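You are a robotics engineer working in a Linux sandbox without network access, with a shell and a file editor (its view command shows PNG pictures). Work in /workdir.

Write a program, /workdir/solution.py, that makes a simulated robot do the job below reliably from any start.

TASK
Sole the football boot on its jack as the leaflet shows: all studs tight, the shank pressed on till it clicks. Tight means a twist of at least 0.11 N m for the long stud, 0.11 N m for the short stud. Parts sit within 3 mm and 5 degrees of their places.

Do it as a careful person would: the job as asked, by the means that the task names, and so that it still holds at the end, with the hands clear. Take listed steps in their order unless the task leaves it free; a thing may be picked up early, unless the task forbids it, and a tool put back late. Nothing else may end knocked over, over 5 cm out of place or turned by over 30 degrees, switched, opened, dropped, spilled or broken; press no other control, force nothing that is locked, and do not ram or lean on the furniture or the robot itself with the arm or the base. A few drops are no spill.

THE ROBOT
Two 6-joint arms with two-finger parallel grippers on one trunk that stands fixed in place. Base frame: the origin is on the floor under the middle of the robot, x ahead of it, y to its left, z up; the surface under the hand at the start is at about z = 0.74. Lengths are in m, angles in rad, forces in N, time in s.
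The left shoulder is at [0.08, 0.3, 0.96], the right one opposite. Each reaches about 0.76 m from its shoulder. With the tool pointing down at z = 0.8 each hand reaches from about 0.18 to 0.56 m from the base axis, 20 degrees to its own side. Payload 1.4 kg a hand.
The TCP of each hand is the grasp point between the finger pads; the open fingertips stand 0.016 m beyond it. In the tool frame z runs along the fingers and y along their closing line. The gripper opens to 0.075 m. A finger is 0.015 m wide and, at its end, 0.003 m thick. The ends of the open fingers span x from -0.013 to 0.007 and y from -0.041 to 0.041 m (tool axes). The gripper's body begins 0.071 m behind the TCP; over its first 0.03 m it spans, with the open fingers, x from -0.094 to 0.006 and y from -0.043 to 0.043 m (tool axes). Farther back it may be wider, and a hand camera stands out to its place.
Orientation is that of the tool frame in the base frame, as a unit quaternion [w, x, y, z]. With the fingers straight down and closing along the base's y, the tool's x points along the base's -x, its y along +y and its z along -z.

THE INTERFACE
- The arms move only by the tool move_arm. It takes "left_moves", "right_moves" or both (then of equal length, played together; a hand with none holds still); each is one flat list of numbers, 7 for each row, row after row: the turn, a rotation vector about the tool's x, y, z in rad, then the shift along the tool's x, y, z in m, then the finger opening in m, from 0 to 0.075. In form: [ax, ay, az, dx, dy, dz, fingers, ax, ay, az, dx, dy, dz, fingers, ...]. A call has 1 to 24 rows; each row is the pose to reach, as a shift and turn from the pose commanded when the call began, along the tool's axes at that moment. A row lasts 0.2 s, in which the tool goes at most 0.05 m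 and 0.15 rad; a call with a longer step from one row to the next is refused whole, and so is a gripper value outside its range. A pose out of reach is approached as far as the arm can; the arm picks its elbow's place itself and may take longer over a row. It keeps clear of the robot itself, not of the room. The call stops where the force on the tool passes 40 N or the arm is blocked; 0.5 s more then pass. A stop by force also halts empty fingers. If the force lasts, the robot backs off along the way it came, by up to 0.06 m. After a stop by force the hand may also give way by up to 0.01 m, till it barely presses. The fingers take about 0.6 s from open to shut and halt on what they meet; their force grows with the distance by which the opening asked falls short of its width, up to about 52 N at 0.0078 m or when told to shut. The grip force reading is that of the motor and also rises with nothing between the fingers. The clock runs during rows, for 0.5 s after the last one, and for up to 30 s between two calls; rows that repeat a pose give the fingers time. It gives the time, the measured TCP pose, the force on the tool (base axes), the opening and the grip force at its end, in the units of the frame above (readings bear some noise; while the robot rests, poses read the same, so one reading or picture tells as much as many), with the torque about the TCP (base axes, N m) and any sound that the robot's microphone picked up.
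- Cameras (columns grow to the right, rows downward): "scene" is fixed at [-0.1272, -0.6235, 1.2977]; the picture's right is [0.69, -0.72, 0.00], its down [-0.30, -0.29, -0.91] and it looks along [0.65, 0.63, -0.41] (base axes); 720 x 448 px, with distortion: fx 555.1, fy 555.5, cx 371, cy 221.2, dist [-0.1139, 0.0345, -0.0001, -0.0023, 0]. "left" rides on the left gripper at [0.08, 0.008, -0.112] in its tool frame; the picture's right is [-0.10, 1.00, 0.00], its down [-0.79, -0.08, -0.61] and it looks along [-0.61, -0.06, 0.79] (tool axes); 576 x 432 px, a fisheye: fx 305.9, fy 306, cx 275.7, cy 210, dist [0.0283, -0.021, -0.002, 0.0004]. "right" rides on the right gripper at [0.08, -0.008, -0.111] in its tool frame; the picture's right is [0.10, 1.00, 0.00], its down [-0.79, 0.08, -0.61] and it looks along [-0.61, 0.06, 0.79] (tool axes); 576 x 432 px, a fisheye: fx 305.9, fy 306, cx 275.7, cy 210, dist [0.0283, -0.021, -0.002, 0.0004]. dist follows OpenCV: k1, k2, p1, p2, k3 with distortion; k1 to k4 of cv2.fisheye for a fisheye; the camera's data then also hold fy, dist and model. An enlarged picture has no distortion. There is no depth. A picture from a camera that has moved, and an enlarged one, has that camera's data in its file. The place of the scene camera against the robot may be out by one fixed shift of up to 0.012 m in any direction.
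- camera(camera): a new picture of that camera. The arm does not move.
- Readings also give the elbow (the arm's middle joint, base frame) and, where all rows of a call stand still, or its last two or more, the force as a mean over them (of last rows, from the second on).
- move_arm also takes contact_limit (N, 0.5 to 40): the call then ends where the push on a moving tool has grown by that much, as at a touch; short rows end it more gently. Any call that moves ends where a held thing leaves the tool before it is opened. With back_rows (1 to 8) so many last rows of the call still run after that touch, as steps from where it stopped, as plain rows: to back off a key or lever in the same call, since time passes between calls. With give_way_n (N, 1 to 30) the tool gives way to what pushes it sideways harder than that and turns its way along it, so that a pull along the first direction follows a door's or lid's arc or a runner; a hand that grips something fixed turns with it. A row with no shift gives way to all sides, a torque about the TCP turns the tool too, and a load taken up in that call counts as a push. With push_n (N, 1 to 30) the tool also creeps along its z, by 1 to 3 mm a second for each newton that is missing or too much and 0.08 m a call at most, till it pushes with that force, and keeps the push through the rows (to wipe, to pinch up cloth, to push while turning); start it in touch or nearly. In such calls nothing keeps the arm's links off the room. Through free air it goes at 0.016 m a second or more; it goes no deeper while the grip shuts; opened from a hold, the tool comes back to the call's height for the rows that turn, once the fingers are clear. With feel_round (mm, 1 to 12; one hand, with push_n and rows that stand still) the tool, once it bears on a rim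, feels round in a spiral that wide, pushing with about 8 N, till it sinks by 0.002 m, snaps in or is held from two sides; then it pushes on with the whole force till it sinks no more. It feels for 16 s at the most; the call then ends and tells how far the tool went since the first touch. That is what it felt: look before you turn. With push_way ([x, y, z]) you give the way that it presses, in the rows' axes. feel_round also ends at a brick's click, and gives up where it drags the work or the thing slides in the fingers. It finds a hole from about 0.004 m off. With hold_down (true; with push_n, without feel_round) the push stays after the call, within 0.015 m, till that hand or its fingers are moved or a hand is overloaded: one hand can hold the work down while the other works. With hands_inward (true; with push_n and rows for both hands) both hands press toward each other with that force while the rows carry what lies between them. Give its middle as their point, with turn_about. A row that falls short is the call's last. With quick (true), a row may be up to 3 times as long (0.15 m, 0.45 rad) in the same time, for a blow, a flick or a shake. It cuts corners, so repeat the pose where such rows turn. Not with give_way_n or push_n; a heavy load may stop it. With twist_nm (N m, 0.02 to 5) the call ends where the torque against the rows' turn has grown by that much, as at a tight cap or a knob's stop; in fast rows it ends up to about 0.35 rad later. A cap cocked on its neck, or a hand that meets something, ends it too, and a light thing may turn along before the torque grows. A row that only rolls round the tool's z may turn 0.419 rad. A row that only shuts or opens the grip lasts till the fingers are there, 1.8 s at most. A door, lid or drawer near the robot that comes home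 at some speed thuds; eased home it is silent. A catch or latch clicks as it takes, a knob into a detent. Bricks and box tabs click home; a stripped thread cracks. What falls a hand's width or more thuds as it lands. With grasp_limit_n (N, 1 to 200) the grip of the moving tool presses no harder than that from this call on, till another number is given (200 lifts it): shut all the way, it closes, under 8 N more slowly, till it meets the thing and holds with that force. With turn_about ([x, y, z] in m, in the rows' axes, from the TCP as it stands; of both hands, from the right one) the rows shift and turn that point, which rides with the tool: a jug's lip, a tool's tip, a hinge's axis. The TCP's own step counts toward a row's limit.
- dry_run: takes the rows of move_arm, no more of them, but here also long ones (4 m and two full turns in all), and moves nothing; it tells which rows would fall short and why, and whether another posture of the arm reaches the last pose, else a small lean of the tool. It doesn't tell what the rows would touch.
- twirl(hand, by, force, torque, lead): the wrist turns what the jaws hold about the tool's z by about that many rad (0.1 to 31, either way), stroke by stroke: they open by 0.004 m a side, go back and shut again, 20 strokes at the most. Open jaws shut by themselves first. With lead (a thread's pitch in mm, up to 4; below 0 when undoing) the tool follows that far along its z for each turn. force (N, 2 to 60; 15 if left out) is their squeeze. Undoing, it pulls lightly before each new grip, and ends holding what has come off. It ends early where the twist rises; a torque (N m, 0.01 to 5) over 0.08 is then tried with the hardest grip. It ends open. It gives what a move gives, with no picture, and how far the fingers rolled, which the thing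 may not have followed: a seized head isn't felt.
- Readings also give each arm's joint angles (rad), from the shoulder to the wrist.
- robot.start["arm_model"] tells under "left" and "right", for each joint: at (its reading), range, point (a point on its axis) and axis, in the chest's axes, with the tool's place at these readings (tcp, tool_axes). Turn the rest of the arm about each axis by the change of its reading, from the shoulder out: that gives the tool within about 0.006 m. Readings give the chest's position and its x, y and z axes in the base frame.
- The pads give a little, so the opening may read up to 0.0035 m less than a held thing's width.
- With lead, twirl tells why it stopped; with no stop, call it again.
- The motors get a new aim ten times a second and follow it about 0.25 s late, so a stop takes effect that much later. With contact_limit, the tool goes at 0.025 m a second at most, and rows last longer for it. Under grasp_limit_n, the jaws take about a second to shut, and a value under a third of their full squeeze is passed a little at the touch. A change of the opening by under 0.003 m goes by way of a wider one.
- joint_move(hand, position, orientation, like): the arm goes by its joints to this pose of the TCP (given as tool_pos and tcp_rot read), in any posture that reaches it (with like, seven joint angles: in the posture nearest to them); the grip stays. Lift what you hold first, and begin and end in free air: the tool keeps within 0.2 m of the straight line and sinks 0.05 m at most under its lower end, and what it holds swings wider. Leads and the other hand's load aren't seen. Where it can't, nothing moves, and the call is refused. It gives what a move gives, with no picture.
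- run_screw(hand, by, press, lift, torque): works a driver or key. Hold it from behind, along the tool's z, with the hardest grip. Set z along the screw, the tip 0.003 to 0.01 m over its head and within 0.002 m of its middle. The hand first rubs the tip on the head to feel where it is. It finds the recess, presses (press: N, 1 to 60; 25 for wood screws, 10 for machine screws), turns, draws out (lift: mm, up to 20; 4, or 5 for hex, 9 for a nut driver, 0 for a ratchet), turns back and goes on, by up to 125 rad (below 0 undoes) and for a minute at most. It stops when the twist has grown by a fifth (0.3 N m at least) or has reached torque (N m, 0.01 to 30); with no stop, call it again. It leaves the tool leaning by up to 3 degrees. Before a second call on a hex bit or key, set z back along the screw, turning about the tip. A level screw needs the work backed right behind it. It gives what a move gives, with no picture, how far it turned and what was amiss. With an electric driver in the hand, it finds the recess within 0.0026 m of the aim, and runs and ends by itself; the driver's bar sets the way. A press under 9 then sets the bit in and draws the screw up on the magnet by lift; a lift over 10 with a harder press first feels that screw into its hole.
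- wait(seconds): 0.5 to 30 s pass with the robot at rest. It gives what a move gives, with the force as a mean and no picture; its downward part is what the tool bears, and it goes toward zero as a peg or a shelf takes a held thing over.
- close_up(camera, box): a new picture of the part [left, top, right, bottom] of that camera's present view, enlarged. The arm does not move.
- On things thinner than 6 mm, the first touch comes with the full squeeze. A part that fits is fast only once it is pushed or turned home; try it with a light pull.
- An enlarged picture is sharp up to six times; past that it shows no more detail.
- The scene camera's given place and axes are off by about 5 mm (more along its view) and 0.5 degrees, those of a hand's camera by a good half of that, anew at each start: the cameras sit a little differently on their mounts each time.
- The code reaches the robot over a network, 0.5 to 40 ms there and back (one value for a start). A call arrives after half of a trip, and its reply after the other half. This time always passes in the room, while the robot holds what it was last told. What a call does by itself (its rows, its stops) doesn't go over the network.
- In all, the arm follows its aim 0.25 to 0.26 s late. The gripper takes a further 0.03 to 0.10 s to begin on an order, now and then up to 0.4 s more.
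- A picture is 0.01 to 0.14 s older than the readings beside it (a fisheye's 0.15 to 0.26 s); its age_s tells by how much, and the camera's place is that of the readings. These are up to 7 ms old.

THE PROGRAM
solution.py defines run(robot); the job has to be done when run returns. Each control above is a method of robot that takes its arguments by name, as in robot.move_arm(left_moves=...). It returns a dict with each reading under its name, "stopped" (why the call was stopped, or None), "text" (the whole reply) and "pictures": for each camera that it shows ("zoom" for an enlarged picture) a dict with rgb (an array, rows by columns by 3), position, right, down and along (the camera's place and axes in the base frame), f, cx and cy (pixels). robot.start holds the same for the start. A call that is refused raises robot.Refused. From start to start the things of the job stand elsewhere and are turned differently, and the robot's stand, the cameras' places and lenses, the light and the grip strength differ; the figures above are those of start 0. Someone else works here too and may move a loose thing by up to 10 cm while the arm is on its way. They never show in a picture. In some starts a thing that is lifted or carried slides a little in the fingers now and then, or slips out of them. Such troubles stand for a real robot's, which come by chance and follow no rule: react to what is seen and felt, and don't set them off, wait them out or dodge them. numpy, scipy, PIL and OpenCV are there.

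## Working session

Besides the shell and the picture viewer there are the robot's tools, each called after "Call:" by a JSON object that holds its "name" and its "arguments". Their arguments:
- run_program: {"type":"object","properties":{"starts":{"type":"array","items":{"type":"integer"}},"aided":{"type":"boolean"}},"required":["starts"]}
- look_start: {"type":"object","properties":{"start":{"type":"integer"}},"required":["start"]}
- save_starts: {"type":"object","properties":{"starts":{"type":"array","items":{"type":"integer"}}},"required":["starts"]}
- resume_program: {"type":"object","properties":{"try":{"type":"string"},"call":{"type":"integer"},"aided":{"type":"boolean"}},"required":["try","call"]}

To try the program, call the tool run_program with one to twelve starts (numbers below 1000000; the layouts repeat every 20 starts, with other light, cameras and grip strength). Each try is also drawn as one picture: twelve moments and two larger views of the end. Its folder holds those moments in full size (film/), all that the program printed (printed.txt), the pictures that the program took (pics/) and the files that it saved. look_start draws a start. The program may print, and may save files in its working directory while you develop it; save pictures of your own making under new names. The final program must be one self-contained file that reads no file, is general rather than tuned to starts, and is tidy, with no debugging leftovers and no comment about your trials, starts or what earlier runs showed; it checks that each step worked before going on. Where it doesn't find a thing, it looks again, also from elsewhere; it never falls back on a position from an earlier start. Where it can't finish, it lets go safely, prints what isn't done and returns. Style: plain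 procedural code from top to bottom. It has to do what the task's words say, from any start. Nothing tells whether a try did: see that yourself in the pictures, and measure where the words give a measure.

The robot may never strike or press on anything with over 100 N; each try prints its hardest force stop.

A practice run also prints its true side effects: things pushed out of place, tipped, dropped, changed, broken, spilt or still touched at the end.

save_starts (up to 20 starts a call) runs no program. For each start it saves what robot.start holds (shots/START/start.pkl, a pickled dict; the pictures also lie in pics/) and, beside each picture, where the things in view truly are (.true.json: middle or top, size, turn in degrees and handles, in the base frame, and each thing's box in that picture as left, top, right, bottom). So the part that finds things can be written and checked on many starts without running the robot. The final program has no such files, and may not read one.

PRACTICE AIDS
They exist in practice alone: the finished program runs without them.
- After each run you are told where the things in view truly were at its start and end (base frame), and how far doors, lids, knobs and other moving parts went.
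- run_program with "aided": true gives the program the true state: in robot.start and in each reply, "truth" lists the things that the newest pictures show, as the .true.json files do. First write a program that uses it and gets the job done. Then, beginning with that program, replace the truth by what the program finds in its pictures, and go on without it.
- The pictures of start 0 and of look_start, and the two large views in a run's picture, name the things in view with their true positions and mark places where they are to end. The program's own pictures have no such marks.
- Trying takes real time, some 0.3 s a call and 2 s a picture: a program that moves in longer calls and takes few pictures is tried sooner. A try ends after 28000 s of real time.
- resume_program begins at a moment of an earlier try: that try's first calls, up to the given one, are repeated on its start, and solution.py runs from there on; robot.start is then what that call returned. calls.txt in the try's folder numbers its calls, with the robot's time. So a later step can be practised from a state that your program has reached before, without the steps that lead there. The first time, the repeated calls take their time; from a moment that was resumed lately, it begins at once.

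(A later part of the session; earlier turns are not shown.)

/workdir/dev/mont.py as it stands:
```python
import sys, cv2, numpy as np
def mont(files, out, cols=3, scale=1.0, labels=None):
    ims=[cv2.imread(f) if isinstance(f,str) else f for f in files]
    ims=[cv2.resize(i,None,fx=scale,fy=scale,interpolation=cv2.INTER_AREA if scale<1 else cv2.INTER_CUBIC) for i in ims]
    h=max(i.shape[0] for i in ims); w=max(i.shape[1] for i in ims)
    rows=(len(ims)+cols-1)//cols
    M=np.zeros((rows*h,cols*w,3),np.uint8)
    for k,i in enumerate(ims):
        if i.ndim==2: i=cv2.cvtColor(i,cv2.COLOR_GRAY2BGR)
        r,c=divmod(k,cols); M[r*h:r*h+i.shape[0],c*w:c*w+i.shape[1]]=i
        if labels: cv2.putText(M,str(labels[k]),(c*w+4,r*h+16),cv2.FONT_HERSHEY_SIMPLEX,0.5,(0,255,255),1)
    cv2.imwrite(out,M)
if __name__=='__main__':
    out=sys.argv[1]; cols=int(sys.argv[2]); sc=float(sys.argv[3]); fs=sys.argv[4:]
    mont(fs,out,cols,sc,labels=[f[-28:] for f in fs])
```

```bash
cd /workdir; cat > dev/lib0.py <<'E'
import numpy as np, pickle, time, cv2
from scipy.spatial.transform import Rotation as Rot
np.set_printoptions(suppress=True,linewidth=200)
DOWN=np.array([[-1,0,0],[0,1,0],[0,0,-1.]])
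def rv(v): return cv2.Rodrigues(np.asarray(v,float))[0]
def logR(R): return Rot.from_matrix(R).as_rotvec()
def ori(yaw,tilt=0,roll=0):
    return rv([0,0,np.radians(yaw)])@rv([0,-np.radians(tilt),0])@rv([np.radians(roll),0,0])@DOWN
S={}
LOG=[]; ML=[]
ACT=[0,1,3,4,5,6]
def q2R(q): return Rot.from_quat([q[1],q[2],q[3],q[0]]).as_matrix()
def R2q(R):
    x,y,z,w=Rot.from_matrix(R).as_quat(); return [float(w),float(x),float(y),float(z)]
def fk(h,q):
    m=S['am'][h]; R=np.eye(3); t=np.zeros(3); ax=[];pt=[]
    for i in ACT:
        a=np.array(m['axis'][i]); p=np.array(m['point'][i])
        ax.append(R@a); pt.append(R@p+t)
        Ri=rv(a*(q[i]-m['at'][i]))
        t=t+R@(p-Ri@p); R=R@Ri
    P=R@np.array(m['tcp'])+t; Q=R@np.array(m['tool_axes']).T
    ax=np.array(ax)
    J=np.c_[np.cross(ax,P-np.array(pt)),ax].T
    return P+S['chest'],Q,J
def ik(h,P,Q,q0=None,it=40):
    m=S['am'][h]; q=np.array(m['at'] if q0 is None else q0,float); lo,hi=np.array(m['range']).T
    if q0 is None:
        a=np.arctan2(P[1]-m['point'][0][1],P[0]-0.06); q[0]=a*m['axis'][0][2]
    W=np.r_[1,1,1,.3,.3,.3]
    for k in range(it):
        p,R,J=fk(h,q)
        e=np.r_[P-p,logR(Q@R.T)]*W
        if np.linalg.norm(e)<1e-4: break
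        J=J*W[:,None]
        dq=J.T@np.linalg.solve(J@J.T+1e-4*np.eye(6),e)
        dq*=min(1,0.4/np.abs(dq).max())
        q[ACT]+=dq; q=np.clip(q,lo,hi)
    mar=np.minimum(q-lo,hi-q)[ACT].min()
    return q,(mar if np.linalg.norm(e)<5e-4 else -np.linalg.norm(e))
def note(r):
    S['r']=r
    return r
def pose(h): return np.array(S['r'][h+'_tool_pos']), q2R(S['r'][h+'_tcp_rot'])
def campose(p): return np.array(p['position']), np.array([p['right'],p['down'],p['along']]).T
def init(robot,ref=None):
    S['robot']=robot; S['r']=robot.start
    ref=ref or robot.start
    S['am']=ref['arm_model']; S['chest']=np.array(ref['chest position'])
    S['cmd']={h:pose(h) for h in ('left','right')}
    S['grip']={h:robot.start[h+'_gripper_width'] for h in ('left','right')}
    S['cam']={}
    for h in ('left','right'):
        p=ref['pictures'][h]; P,R=np.array(ref[h+'_tool_pos']), q2R(ref[h+'_tcp_rot']); C,Q=campose(p)
        S['cam'][h]=dict(p,t=R.T@(C-P),R=R.T@Q,rgb=None)
    S['cam']['scene']=dict(ref['pictures']['scene'],rgb=None)
def report(h,P,R,r):
    p,q=pose(h); e=np.r_[p-P,logR(q@R.T)]
    J=fk(h,r[h+'_joint angles'])[2]
    dq=np.linalg.solve(J,e)
    ML.append(dict(h=h,P=P,R=R,p=p,q=np.array(r[h+'_joint angles']),dq=dq,F=r[h+'_contact_force'],T=r[h+'_ft_torque']))
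    print(h[0],'t=%.1f'%r['time_s'],'err',np.round(e[:3]*1000,1),np.round(np.degrees(e[3:]),1),'dq',np.round(dq*1000).astype(int),'F',r[h+'_contact_force'],'T',r[h+'_ft_torque'],'w',r[h+'_gripper_width'],r[h+'_finger_force'],extra(r))
def extra(r):
    return [l for l in r['text'].split('\n') if not l.startswith(('time_s','left_','right_','chest','left joints','right joints'))]
def path(h,pts,**kw):
    robot=S['robot']
    while pts:
        Pc,Rc=S['cmd'][h]; ch=pts[:24]; pts=pts[24:]
        rows=[]
        for p,r_,g in ch: rows+=list(logR(Rc.T@r_))+list(Rc.T@(p-Pc))+[g]
        r=note(robot.move_arm(**{h+'_moves':[float(x) for x in rows]},**kw))
        S['cmd'][h]=ch[-1][:2]; S['grip'][h]=ch[-1][2]
        if r['stopped'] or 'out of reach' in r['text']:
            S['cmd'][h]=pose(h); break
    report(h,ch[-1][0],ch[-1][1],r)
    return r
def go(h,P,R,g=None,step=0.03,astep=0.12,hold=0,**kw):
    if g is None: g=S['grip'][h]
    P0,R0=S['cmd'][h]; P=np.array(P,float)
    w=logR(R0.T@R)
    n=max(1,int(np.ceil(max(np.linalg.norm(P-P0)/step,np.linalg.norm(w)/astep))))
    pts=[(P0+(P-P0)*k/n,R0@rv(w*k/n),g) for k in range(1,n+1)]+[(P,R,g)]*hold
    m=ik(h,P,R)[1]
    if m<0.02: print('LOW MARGIN',m)
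    return path(h,pts,**kw)
def jgo(h,P,R):
    P=np.array(P,float)
    r=note(S['robot'].joint_move(hand=h,position=[float(x) for x in P],orientation=R2q(R)))
    S['cmd'][h]=(P,R); report(h,P,R,r)
def snap(cam,name,box=None):
    robot=S['robot']
    r=robot.camera(camera=cam) if box is None else robot.close_up(camera=cam,box=[int(round(b)) for b in box])
    p=r['pictures'][cam if box is None else 'zoom']
    LOG.append(dict(name=name,cam=cam,box=box,pic=p,truth=r.get('truth'),read={k:v for k,v in S['r'].items() if k not in('pictures',)},cmd=dict(S['cmd'])))
    return p
def projc(p,X):
    X=np.atleast_2d(X); x=X[:,:2]/X[:,2:]
    m=p.get('model')
    if m=='fisheye':
        r=np.linalg.norm(X[:,:2],axis=1); th=np.arctan2(r,X[:,2]); k=p['dist']
        x=X[:,:2]*(th*(1+k[0]*th**2+k[1]*th**4+k[2]*th**6+k[3]*th**8)/np.maximum(r,1e-12))[:,None]
    elif m=='radial':
        k=p['dist']; r2=(x**2).sum(1); a,b=x.T
        s=1+k[0]*r2+k[1]*r2**2+k[4]*r2**3
        x=np.c_[a*s+2*k[2]*a*b+k[3]*(r2+2*a*a),b*s+k[2]*(r2+2*b*b)+2*k[3]*a*b]
    return x*[p['f'],p.get('fy',p['f'])]+[p['cx'],p['cy']]
def camnow(h):
    c=S['cam'][h]
    if h=='scene': return campose(c)
    P,R=pose(h); return P+R@c['t'],R@c['R']
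def zoomat(h,name,X,half):
    C,Q=camnow(h); c=S['cam'][h]
    u=projc(c,(np.array(X)-C)@Q)[0]
    W,H=(720,448) if h=='scene' else (576,432)
    u=np.clip(u,half,[W-half,H-half])
    return snap(h,name,[u[0]-half,u[1]-half,u[0]+half,u[1]+half])
def dump():
    pickle.dump(dict(LOG=LOG,ML=ML,cam=S['cam'],am=S['am']),open('log.pkl','wb'))
E
cat > dev/e2.py <<'E'
def run(robot):
    init(robot)
    B=np.array([.538,.087,.905])
    # plate views
    for P,R in [([0.50,0.35,0.85],ori(10,-10)),([0.52,0.37,0.82],ori(90,-10)),([0.52,0.37,0.83],ori(-60,0))]:
        jgo('left',P,R); snap('left','plate')
        zoomat('left','plate_z',[.556,.372,.76],150)
        zoomat('left','plate_z',[.54,.365,.76],50)
    go('left',[0.47,0.33,0.98],ori(-30,10))
    for P,R in [([0.50,0.20,0.97],ori(-70,10)),([0.50,0.12,0.98],ori(-20,20)),([0.52,0.10,0.96],ori(-20,40)),([0.52,0.10,0.96],ori(-60,40)),([0.52,0.10,0.96],ori(10,40))]:
        go('left',P,R,hold=2); snap('left','boot')
        zoomat('left','boot_z',B+[0,-.08,0],75)
        zoomat('left','boot_z',B+[0,.1,0],75)
    go('left',[0.45,0.3,0.97],ori(-50,20))
    jgo('right',[0.42,-0.2,0.97],ori(30,10))
    for P,R in [([0.48,-0.08,1.0],ori(70,20)),([0.5,-0.02,0.97],ori(30,30)),([0.52,0.0,0.96],ori(70,40)),([0.52,0.0,0.96],ori(0,40))]:
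        go('right',P,R,hold=2); snap('right','boot')
        zoomat('right','boot_z',B+[0,-.08,0],75)
        zoomat('right','boot_z',B+[0,.1,0],75)
    # fingers from the side
    go('right',[0.40,-0.1,0.97],ori(0,40))
    go('left',[0.40,0.1,0.98],ori(-90,45))
    snap('left','fing'); zoomat('left','fing',[0.38,-.1,.99],70)
    go('right',[0.40,-0.1,0.97],ori(0,40),g=0,hold=3)
    snap('right','fing'); zoomat('right','fing',[0.4,-.1,.97],48)
    zoomat('left','fing',[0.39,-.1,.98],40)
    go('right',[0.40,-0.1,0.97],ori(0,40),g=0.02,hold=3)
    zoomat('right','fing',[0.4,-.1,.97],48)
    dump()
E
cat dev/lib0.py dev/e2.py > solution.py
```

```text
(no output)
```

Call:
{"name": "run_program", "arguments": {"starts": [0], "aided": true}}

```text
start 0: the program crashed; ended at 0 s after 1 calls; force stops 0; side effects: none; picture: runs/004_start0/film.png
truly, at the start (base frame, m): sole plate middle [0.556, 0.372, 0.761], turned 24.0 degrees; long stud middle [0.414, -0.147, 0.76], turned -93.0 degrees; long stud middle [0.461, -0.2, 0.76], turned -93.0 degrees; short stud middle [0.417, -0.097, 0.758], turned -93.0 degrees; short stud middle [0.411, -0.197, 0.758], turned -93.0 degrees; short stud middle [0.467, -0.1, 0.758], turned -93.0 degrees; short stud middle [0.464, -0.15, 0.758], turned -93.0 degrees; shank middle [0.595, -0.109, 0.744], turned -58.0 degrees; stud holder middle [0.439, -0.149, 0.747], turned -93.0 degrees; plate rest middle [0.552, 0.373, 0.747], turned 24.0 degrees; football boot middle [0.538, 0.087, 0.833], turned -90.0 degrees; leaflet middle [0.788, -0.168, 0.873], turned -91.0 degrees
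truly, at the end (base frame, m): sole plate middle [0.556, 0.372, 0.761], turned 24.0 degrees; long stud middle [0.414, -0.147, 0.76], turned -93.0 degrees; long stud middle [0.461, -0.2, 0.76], turned -93.0 degrees; short stud middle [0.417, -0.097, 0.758], turned -93.0 degrees; short stud middle [0.411, -0.197, 0.758], turned -93.0 degrees; short stud middle [0.467, -0.1, 0.758], turned -93.0 degrees; short stud middle [0.464, -0.15, 0.758], turned -93.0 degrees; shank middle [0.595, -0.109, 0.744], turned -58.0 degrees; stud holder middle [0.439, -0.149, 0.747], turned -93.0 degrees; plate rest middle [0.552, 0.373, 0.747], turned 24.0 degrees; football boot middle [0.538, 0.087, 0.833], turned -90.0 degrees; leaflet middle [0.788, -0.168, 0.873], turned -91.0 degrees
Traceback (most recent call last):
  File "solution.py", line 124, in run
    jgo('left',P,R); snap('left','plate')
    ~~~^^^^^^^^^^^^
  File "solution.py", line 88, in jgo
    r=note(S['robot'].joint_move(hand=h,position=[float(x) for x in P],orientation=R2q(R)))
           ~~~~~~~~~~~~~~~~~~~~~^^^^^^^^^^^^^^^^^^^^^^^^^^^^^^^^^^^^^^^^^^^^^^^^^^^^^^^^^^
Refused: it found no way there; nothing moved
```

```bash
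cd /workdir; cat > dev/off.py <<'E'
import sys; sys.path.insert(0,'/workdir/dev')
from lib0 import *
class R0: start=pickle.load(open('/workdir/shots/0/start.pkl','rb'))
init(R0)
def chk(h,P,R):
    q,m=ik(h,np.array(P,float),R); print(h,P,np.round(q,2),round(m,3))
E
python3 -c "
from dev.off import *
for P,R in [([0.48,0.35,0.83],ori(10,-10)),([0.50,0.35,0.83],ori(10,0)),([0.54,0.37,0.83],ori(90,0)),([0.54,0.37,0.83],ori(-60,0)),([0.47,0.33,0.98],ori(-30,10)),([0.50,0.20,0.97],ori(-70,10)),([0.50,0.12,0.98],ori(-20,20)),([0.52,0.10,0.96],ori(-20,40)),([0.52,0.10,0.96],ori(-60,40)),([0.52,0.10,0.96],ori(10,40)),([0.45,0.3,0.97],ori(-50,20)),([0.40,0.1,0.98],ori(-90,45))]: chk('left',P,R)
for P,R in [([0.42,-0.2,0.97],ori(30,10)),([0.48,-0.08,1.0],ori(70,20)),([0.5,-0.02,0.97],ori(30,30)),([0.52,0.0,0.96],ori(70,40)),([0.52,0.0,0.96],ori(0,40)),([0.40,-0.1,0.97],ori(0,40))]: chk('right',P,R)
"
```

```text
left [0.48, 0.35, 0.83] [-0.13  1.11  0.    0.78  1.43  1.56  0.05] 0.105
left [0.5, 0.35, 0.83] [-0.12  0.97  0.    1.    1.17  1.57  0.06] 0.362
left [0.54, 0.37, 0.83] [-0.23  1.01  0.    0.93  1.21  1.57  1.34] 0.328
left [0.54, 0.37, 0.83] [-0.06  1.07  0.    0.81  1.26  1.57 -1.11] 0.272
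left [0.47, 0.33, 0.98] [-0.05  0.58  0.    1.06  1.36  1.48 -0.57] 0.18
left [0.5, 0.2, 0.97] [ 0.25  0.8   0.    0.72  1.52  1.43 -0.96] 0.016
left [0.5, 0.12, 0.98] [0.39 0.7  0.   0.88 1.21 1.58 0.04] 0.321
left [0.52, 0.1, 0.96] [0.42 0.43 0.   1.49 0.52 1.62 0.05] 1.011
left [0.52, 0.1, 0.96] [ 0.31  0.53  0.    1.32  0.74  1.13 -0.61] 0.798
left [0.52, 0.1, 0.96] [0.5  0.51 0.   1.34 0.7  1.98 0.55] 0.833
left [0.45, 0.3, 0.97] [-0.03  0.35  0.    1.43  1.13  1.3  -0.87] 0.403
left [0.4, 0.1, 0.98] [ 0.32  0.25  0.    1.63  0.96  0.84 -1.13] 0.578
right [0.42, -0.2, 0.97] [ 0.28  0.4   0.    1.36  1.21  1.53 -0.24] 0.33
right [0.48, -0.08, 1.0] [ 0.46  0.82  0.    0.56  1.5   1.33 -0.73] 0.039
right [0.5, -0.02, 0.97] [0.57 0.7  0.   0.96 0.96 1.59 0.04] 0.575
right [0.52, 0.0, 0.96] [ 0.49  0.76  0.    0.94  0.88  1.13 -0.6 ] 0.652
right [0.52, 0.0, 0.96] [0.66 0.74 0.   0.99 0.83 1.98 0.54] 0.704
right [0.4, -0.1, 0.97] [0.64 0.09 0.   1.87 0.6  1.97 0.52] 0.939
```

```bash
cd /workdir; sed -i 's/(\[0.50,0.35,0.85\],ori(10,-10)),(\[0.52,0.37,0.82\],ori(90,-10)),(\[0.52,0.37,0.83\],ori(-60,0))/([0.50,0.35,0.83],ori(10,0)),([0.54,0.37,0.83],ori(90,0)),([0.54,0.37,0.83],ori(-60,0))/; s/(\[0.50,0.20,0.97\],ori(-70,10))/([0.50,0.20,0.97],ori(-70,20))/; s/(\[0.48,-0.08,1.0\],ori(70,20))/([0.48,-0.08,0.99],ori(70,25))/' dev/e2.py; cat dev/lib0.py dev/e2.py > solution.py
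```

```text
(no output)
```

Call:
{"name": "run_program", "arguments": {"starts": [0], "aided": true}}

```text
start 0: the program ran to its end; ended at 38 s after 61 calls; force stops 0; side effects: none; picture: runs/005_start0/film.png
truly, at the start (base frame, m): sole plate middle [0.556, 0.372, 0.761], turned 24.0 degrees; long stud middle [0.414, -0.147, 0.76], turned -93.0 degrees; long stud middle [0.461, -0.2, 0.76], turned -93.0 degrees; short stud middle [0.417, -0.097, 0.758], turned -93.0 degrees; short stud middle [0.411, -0.197, 0.758], turned -93.0 degrees; short stud middle [0.467, -0.1, 0.758], turned -93.0 degrees; short stud middle [0.464, -0.15, 0.758], turned -93.0 degrees; shank middle [0.595, -0.109, 0.744], turned -58.0 degrees; stud holder middle [0.439, -0.149, 0.747], turned -93.0 degrees; plate rest middle [0.552, 0.373, 0.747], turned 24.0 degrees; football boot middle [0.538, 0.087, 0.833], turned -90.0 degrees; leaflet middle [0.788, -0.168, 0.873], turned -91.0 degrees
truly, at the end (base frame, m): sole plate middle [0.556, 0.372, 0.761], turned 24.0 degrees; long stud middle [0.414, -0.147, 0.76], turned -93.0 degrees; long stud middle [0.461, -0.2, 0.76], turned -93.0 degrees; short stud middle [0.417, -0.097, 0.758], turned -93.0 degrees; short stud middle [0.411, -0.197, 0.758], turned -93.0 degrees; short stud middle [0.467, -0.1, 0.758], turned -93.0 degrees; short stud middle [0.464, -0.15, 0.758], turned -93.0 degrees; shank middle [0.595, -0.109, 0.744], turned -58.0 degrees; football boot middle [0.538, 0.087, 0.833], turned -90.0 degrees; stud holder middle [0.439, -0.149, 0.747], turned -93.0 degrees; plate rest middle [0.552, 0.373, 0.747], turned 24.0 degrees; leaflet middle [0.788, -0.168, 0.873], turned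 -91.0 degrees
l t=1.2 err [ 0.  -2.8  1.4] [ 0.1 -0.2 -0.6] dq [ 7 -8  9 -5  2 -3] F [0.8, 0.6, 0.4] T [-0.03, -0.03, -0.03] w 0.075 0.1 []
l t=2.4 err [ 0.1 -2.7  2. ] [ 0.1 -0.4 -0.6] dq [  6 -12  14  -9   0  -6] F [-3.9, -1.2, -0.3] T [0.08, -0.01, -0.08] w 0.075 0.1 []
l t=4.0 err [-0.5  2.6  1.7] [ 0.1 -0.3  0.7] dq [-5 -9 10 -7  1  6] F [-7.9, -0.4, -0.1] T [-0.04, -0.03, 0.05] w 0.075 0.0 []
l t=5.7 err [ 1.7  2.9 -1.4] [ 0.5 -0.2 -0.1] dq [-3  3  2 -8  7 -6] F [1.2, 1.2, -0.2] T [0.01, -0.05, -0.05] w 0.075 0.0 []
l t=7.9 err [-1.6  2.1  1.2] [ 0.4 -0.   0.5] dq [ -1 -10  11  -3   8   6] F [-2.4, -0.1, -1.4] T [0.02, 0.0, 0.03] w 0.075 0.1 []
l t=10.4 err [-0.1  1.1  0.6] [-0.3 -0.2 -0.3] dq [ -4 -10  15 -10  -7  -7] F [-1.7, 1.1, -0.8] T [-0.02, -0.05, -0.01] w 0.075 0.0 []
l t=12.1 err [ 0.5  0.6 -3. ] [ 0.1  0.3 -0.2] dq [-3  7  0 -1 -5 -4] F [4.7, -0.8, 1.7] T [-0.02, 0.05, -0.01] w 0.075 0.1 []
l t=14.2 err [ 0.  -0.5  1.3] [-0.  -0.6  0.4] dq [  3 -10  15 -17   7   7] F [-0.6, -0.4, 0.3] T [-0.03, -0.01, 0.02] w 0.075 0.1 []
l t=17.4 err [-0.4  0.8  1.1] [-0.3 -0.2 -0.4] dq [ -3 -10  12 -10  -8  -6] F [-1.3, 0.9, -0.7] T [0.02, 0.03, -0.03] w 0.075 0.0 []
l t=20.1 err [-0.6 -0.8  1. ] [ 0.1 -0.4  0.1] dq [  3 -10  10  -8   3   4] F [-4.0, -0.3, -2.6] T [0.05, -0.03, 0.09] w 0.075 0.0 []
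r t=21.0 err [ 0.6 -1.3 -2.6] [ 0.1  0.  -0.1] dq [-4  1  9 -9 -1 -3] F [-2.0, 0.0, -1.6] T [0.04, -0.04, -0.07] w 0.075 0.0 []
r t=23.4 err [ 0.9 -2.2  0.6] [-0.1 -0.1 -0.6] dq [-4 -2  2 -1  5  6] F [-3.9, -2.5, -1.7] T [-0.02, -0.03, -0.04] w 0.075 0.3 []
r t=25.5 err [-0.3 -1.1  1.9] [-0.1 -0.   0.2] dq [-2 -3 -3  6 -2 -5] F [-1.4, -3.0, -1.0] T [-0.01, -0.04, 0.03] w 0.075 0.0 []
r t=27.7 err [-1.5  0.1  0.9] [-0.1 -0.1 -0.4] dq [  3 -10  14  -8   8   8] F [-2.8, -0.4, -1.0] T [-0.05, -0.02, 0.02] w 0.075 0.0 []
r t=30.8 err [ 0.3 -1.1  1.1] [ 0.3 -0.2  0.1] dq [ -3 -11  17 -14  -4  -3] F [-1.4, -2.5, -0.8] T [-0.02, 0.02, 0.04] w 0.075 0.0 []
r t=32.6 err [0.9 1.8 0.5] [ 0.3 -0.2 -0. ] dq [ 2  2 -2 -5  1  3] F [2.0, 2.8, 1.0] T [0.06, -0.02, -0.04] w 0.075 0.0 []
l t=34.7 err [0.8 2.6 1.3] [ 0.1 -0.1  0.5] dq [-6 -5  1  1  3  3] F [-1.0, 1.2, -1.5] T [-0.07, 0.03, 0.05] w 0.075 0.0 []
r t=36.6 err [-0.1  1.  -0.4] [-0.1  0.1 -0. ] dq [ 3  5 -5  4  2  3] F [0.0, 1.1, 0.5] T [0.01, 0.0, 0.0] w 0.0 37.7 []
r t=38.2 err [ 0.   0.8 -0.4] [-0.1  0.1 -0. ] dq [ 2  4 -5  4  2  2] F [1.7, 1.0, 0.5] T [-0.01, 0.0, -0.01] w 0.02 0.2 []
```

```bash
cd /workdir; cat > dev/show.py <<'E'
import sys,pickle,cv2; sys.path.insert(0,'/workdir/dev')
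from mont import mont
d=pickle.load(open(sys.argv[1]+'/log.pkl','rb')); L=d['LOG']
sel=eval(sys.argv[2]) if len(sys.argv)>2 else range(len(L))
cols=int(sys.argv[3]) if len(sys.argv)>3 else 3
sc=float(sys.argv[4]) if len(sys.argv)>4 else 1
mont([L[i]['pic']['rgb'][:,:,::-1].copy() for i in sel],'/workdir/dev/m1.png',cols,sc,[f"{i} {L[i]['cam']} {L[i]['name']}" for i in sel])
print(len(L))
E
python3 dev/show.py runs/005_start0 "range(9)" 3 0.9; cp dev/m1.png dev/m2.png; python3 dev/show.py runs/005_start0 "range(36,42)" 3 1
```

```text
42
42
```

View /workdir/dev/m2.png

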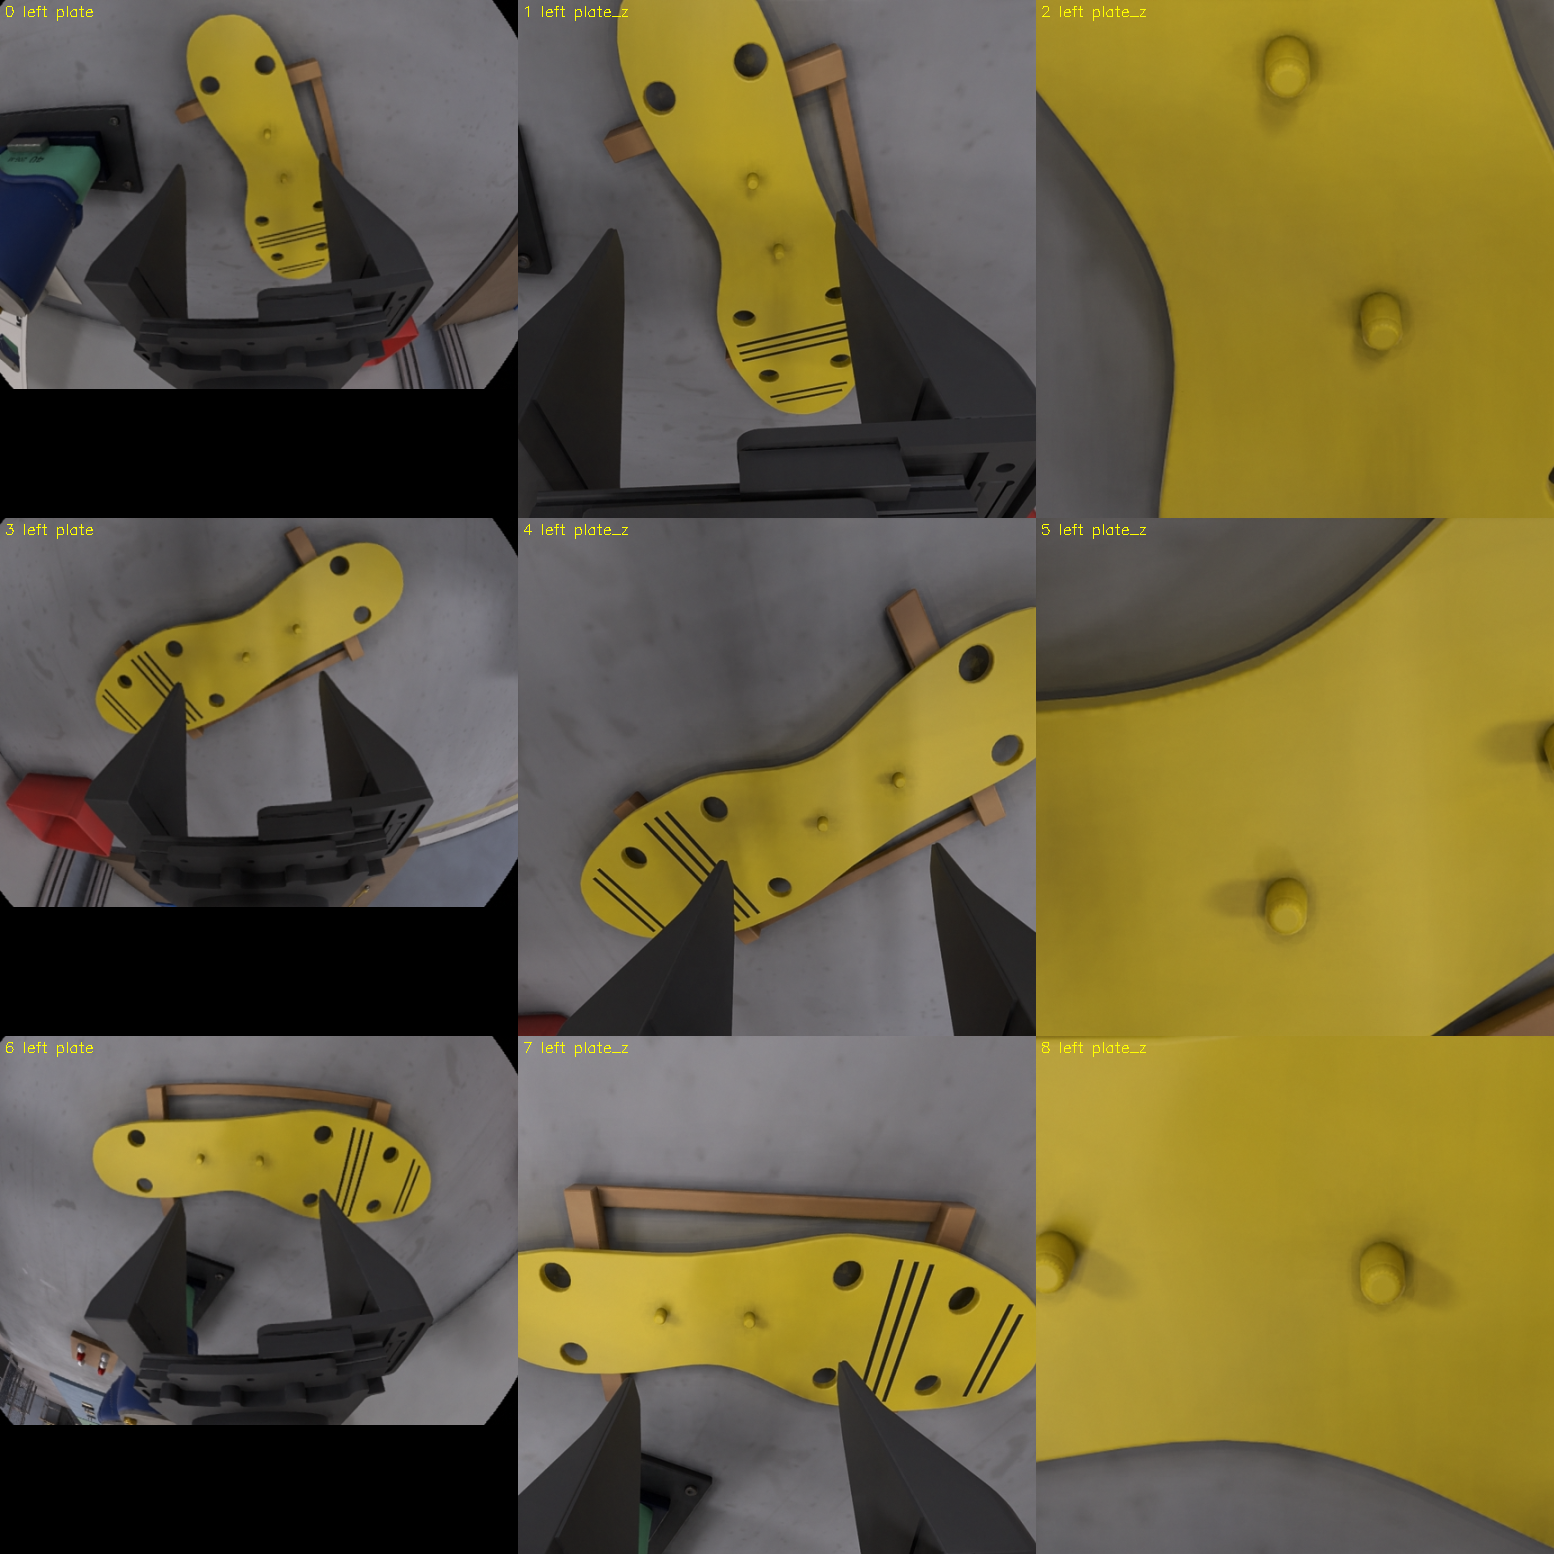

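View /workdir/dev/m1.png

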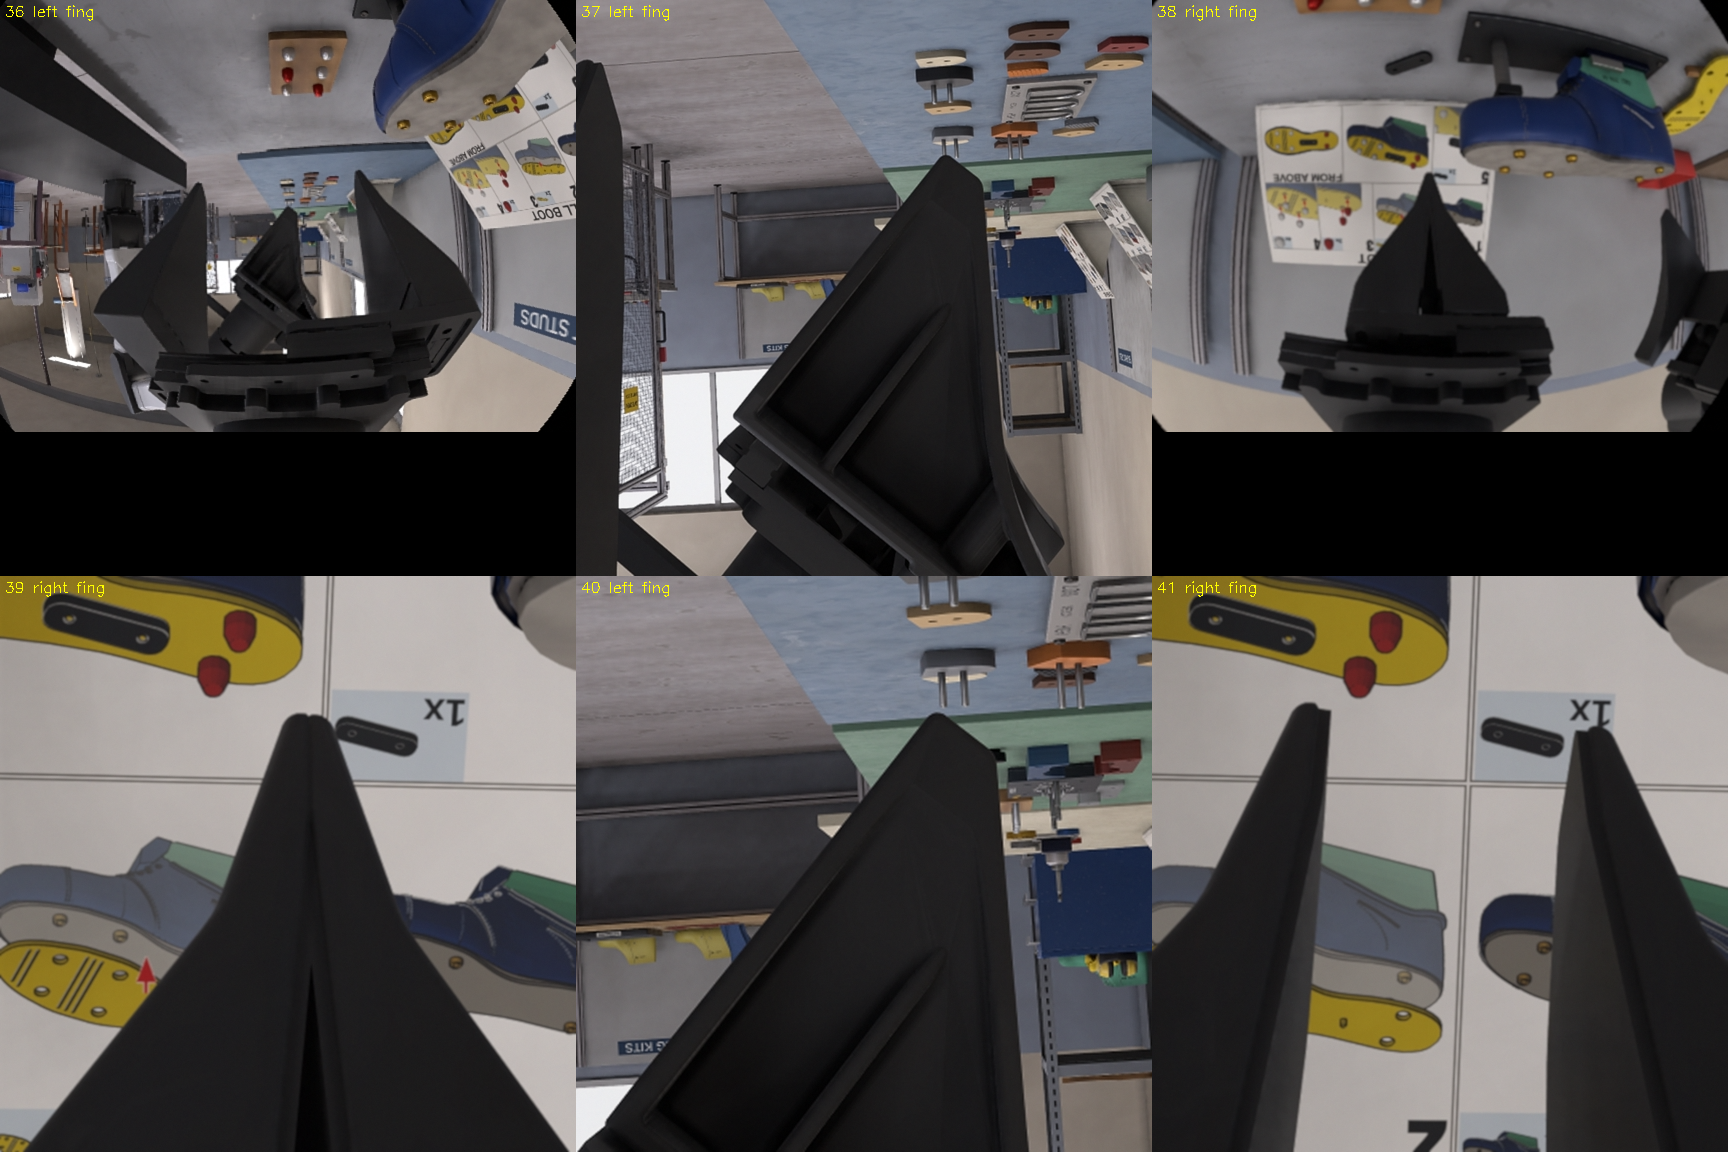

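```bash
cd /workdir; python3 dev/show.py runs/005_start0 "range(9,24)" 3 0.75; cp dev/m1.png dev/m2.png; python3 dev/show.py runs/005_start0 "range(24,36)" 3 0.75
```

```text
42
42
```

View /workdir/dev/m2.png

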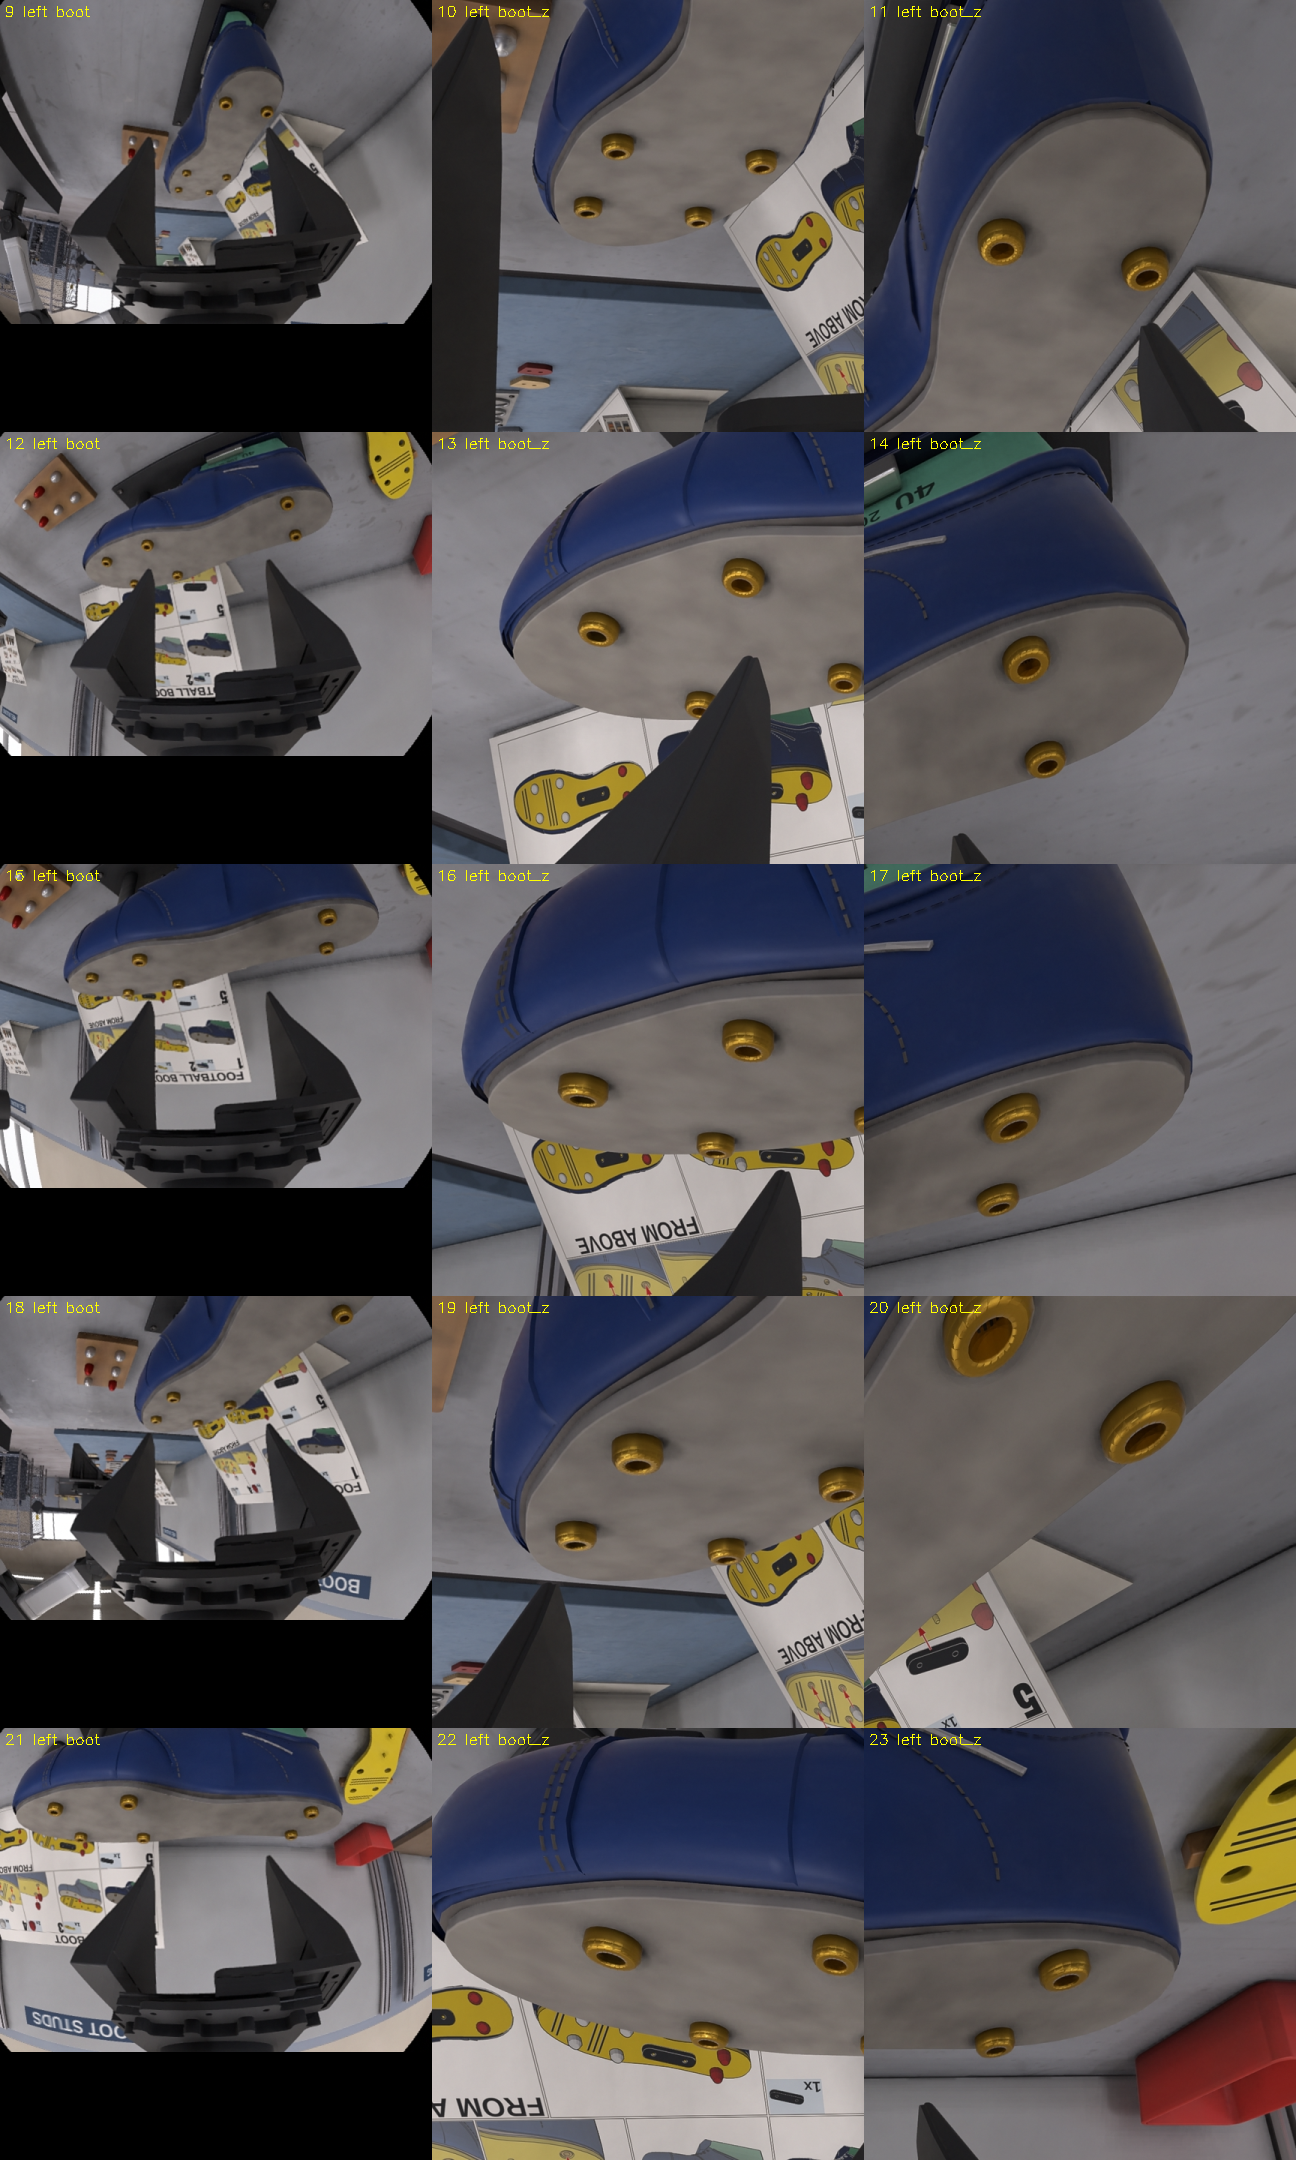

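```bash
cd /workdir; cat > dev/vis0.py <<'E'
from scipy import ndimage as ndi
from scipy.optimize import least_squares
def raysc(p,uv):
    x=(np.atleast_2d(uv)-[p['cx'],p['cy']])/[p['f'],p.get('fy',p['f'])]
    m=p.get('model')
    if m=='fisheye':
        rd=np.linalg.norm(x,axis=1); th=rd.copy(); k=p['dist']
        for _ in range(8): th=rd/(1+k[0]*th**2+k[1]*th**4+k[2]*th**6+k[3]*th**8)
        return np.c_[x*(np.sin(th)/np.maximum(rd,1e-12))[:,None],np.cos(th)]
    if m=='radial':
        x=cv2.undistortPoints(x[:,None].astype(float),np.eye(3),np.array(p['dist']))[:,0]
    d=np.c_[x,np.ones(len(x))]
    return d/np.linalg.norm(d,axis=1)[:,None]
def T4(R,t):
    T=np.eye(4); T[:3,:3]=R; T[:3,3]=t; return T
def app(T,X): return np.asarray(X)@T[:3,:3].T+T[:3,3]
def inv(T): return T4(T[:3,:3].T,-T[:3,:3].T@T[:3,3])
def camT(p):
    C,Q=campose(p); U,_,V=np.linalg.svd(Q); return T4(U@V,C)
def exp6(x): return T4(rv(x[3:6]),x[:3])
def samp(F,uv):
    uv=np.asarray(uv); return ndi.map_coordinates(F,[uv[...,1],uv[...,0]],order=1,mode='nearest')
def rectify(p,T,xr,yr,res,z=0,img=None):
    xs=np.arange(xr[0],xr[1],res); ys=np.arange(yr[1],yr[0],-res)
    X=np.stack(np.meshgrid(xs,ys),-1).reshape(-1,2); X=np.c_[X,np.full(len(X),z)]
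    uv=projc(p,app(T,X)).reshape(len(ys),len(xs),2).astype(np.float32)
    return cv2.remap(p['rgb'] if img is None else img,uv[...,0],uv[...,1],cv2.INTER_CUBIC)
E
cat > dev/g1.py <<'E'
from off import *
exec(open('/workdir/dev/vis0.py').read())
L=pickle.load(open('/workdir/runs/005_start0/log.pkl','rb'))['LOG']
W=T4(rv([0,0,np.radians(24)]),[.556,.372,.758])
ims=[]
for i in [0,3,6]:
    p=L[i]['pic']; ims.append(rectify(p,inv(camT(p))@W,(-.17,.17),(-.07,.07),0.0003)[:,:,::-1].copy())
from mont import mont
mont(ims,'/workdir/dev/m1.png',1)
E
cd dev; python3 g1.py
```

```text
(no output)
```

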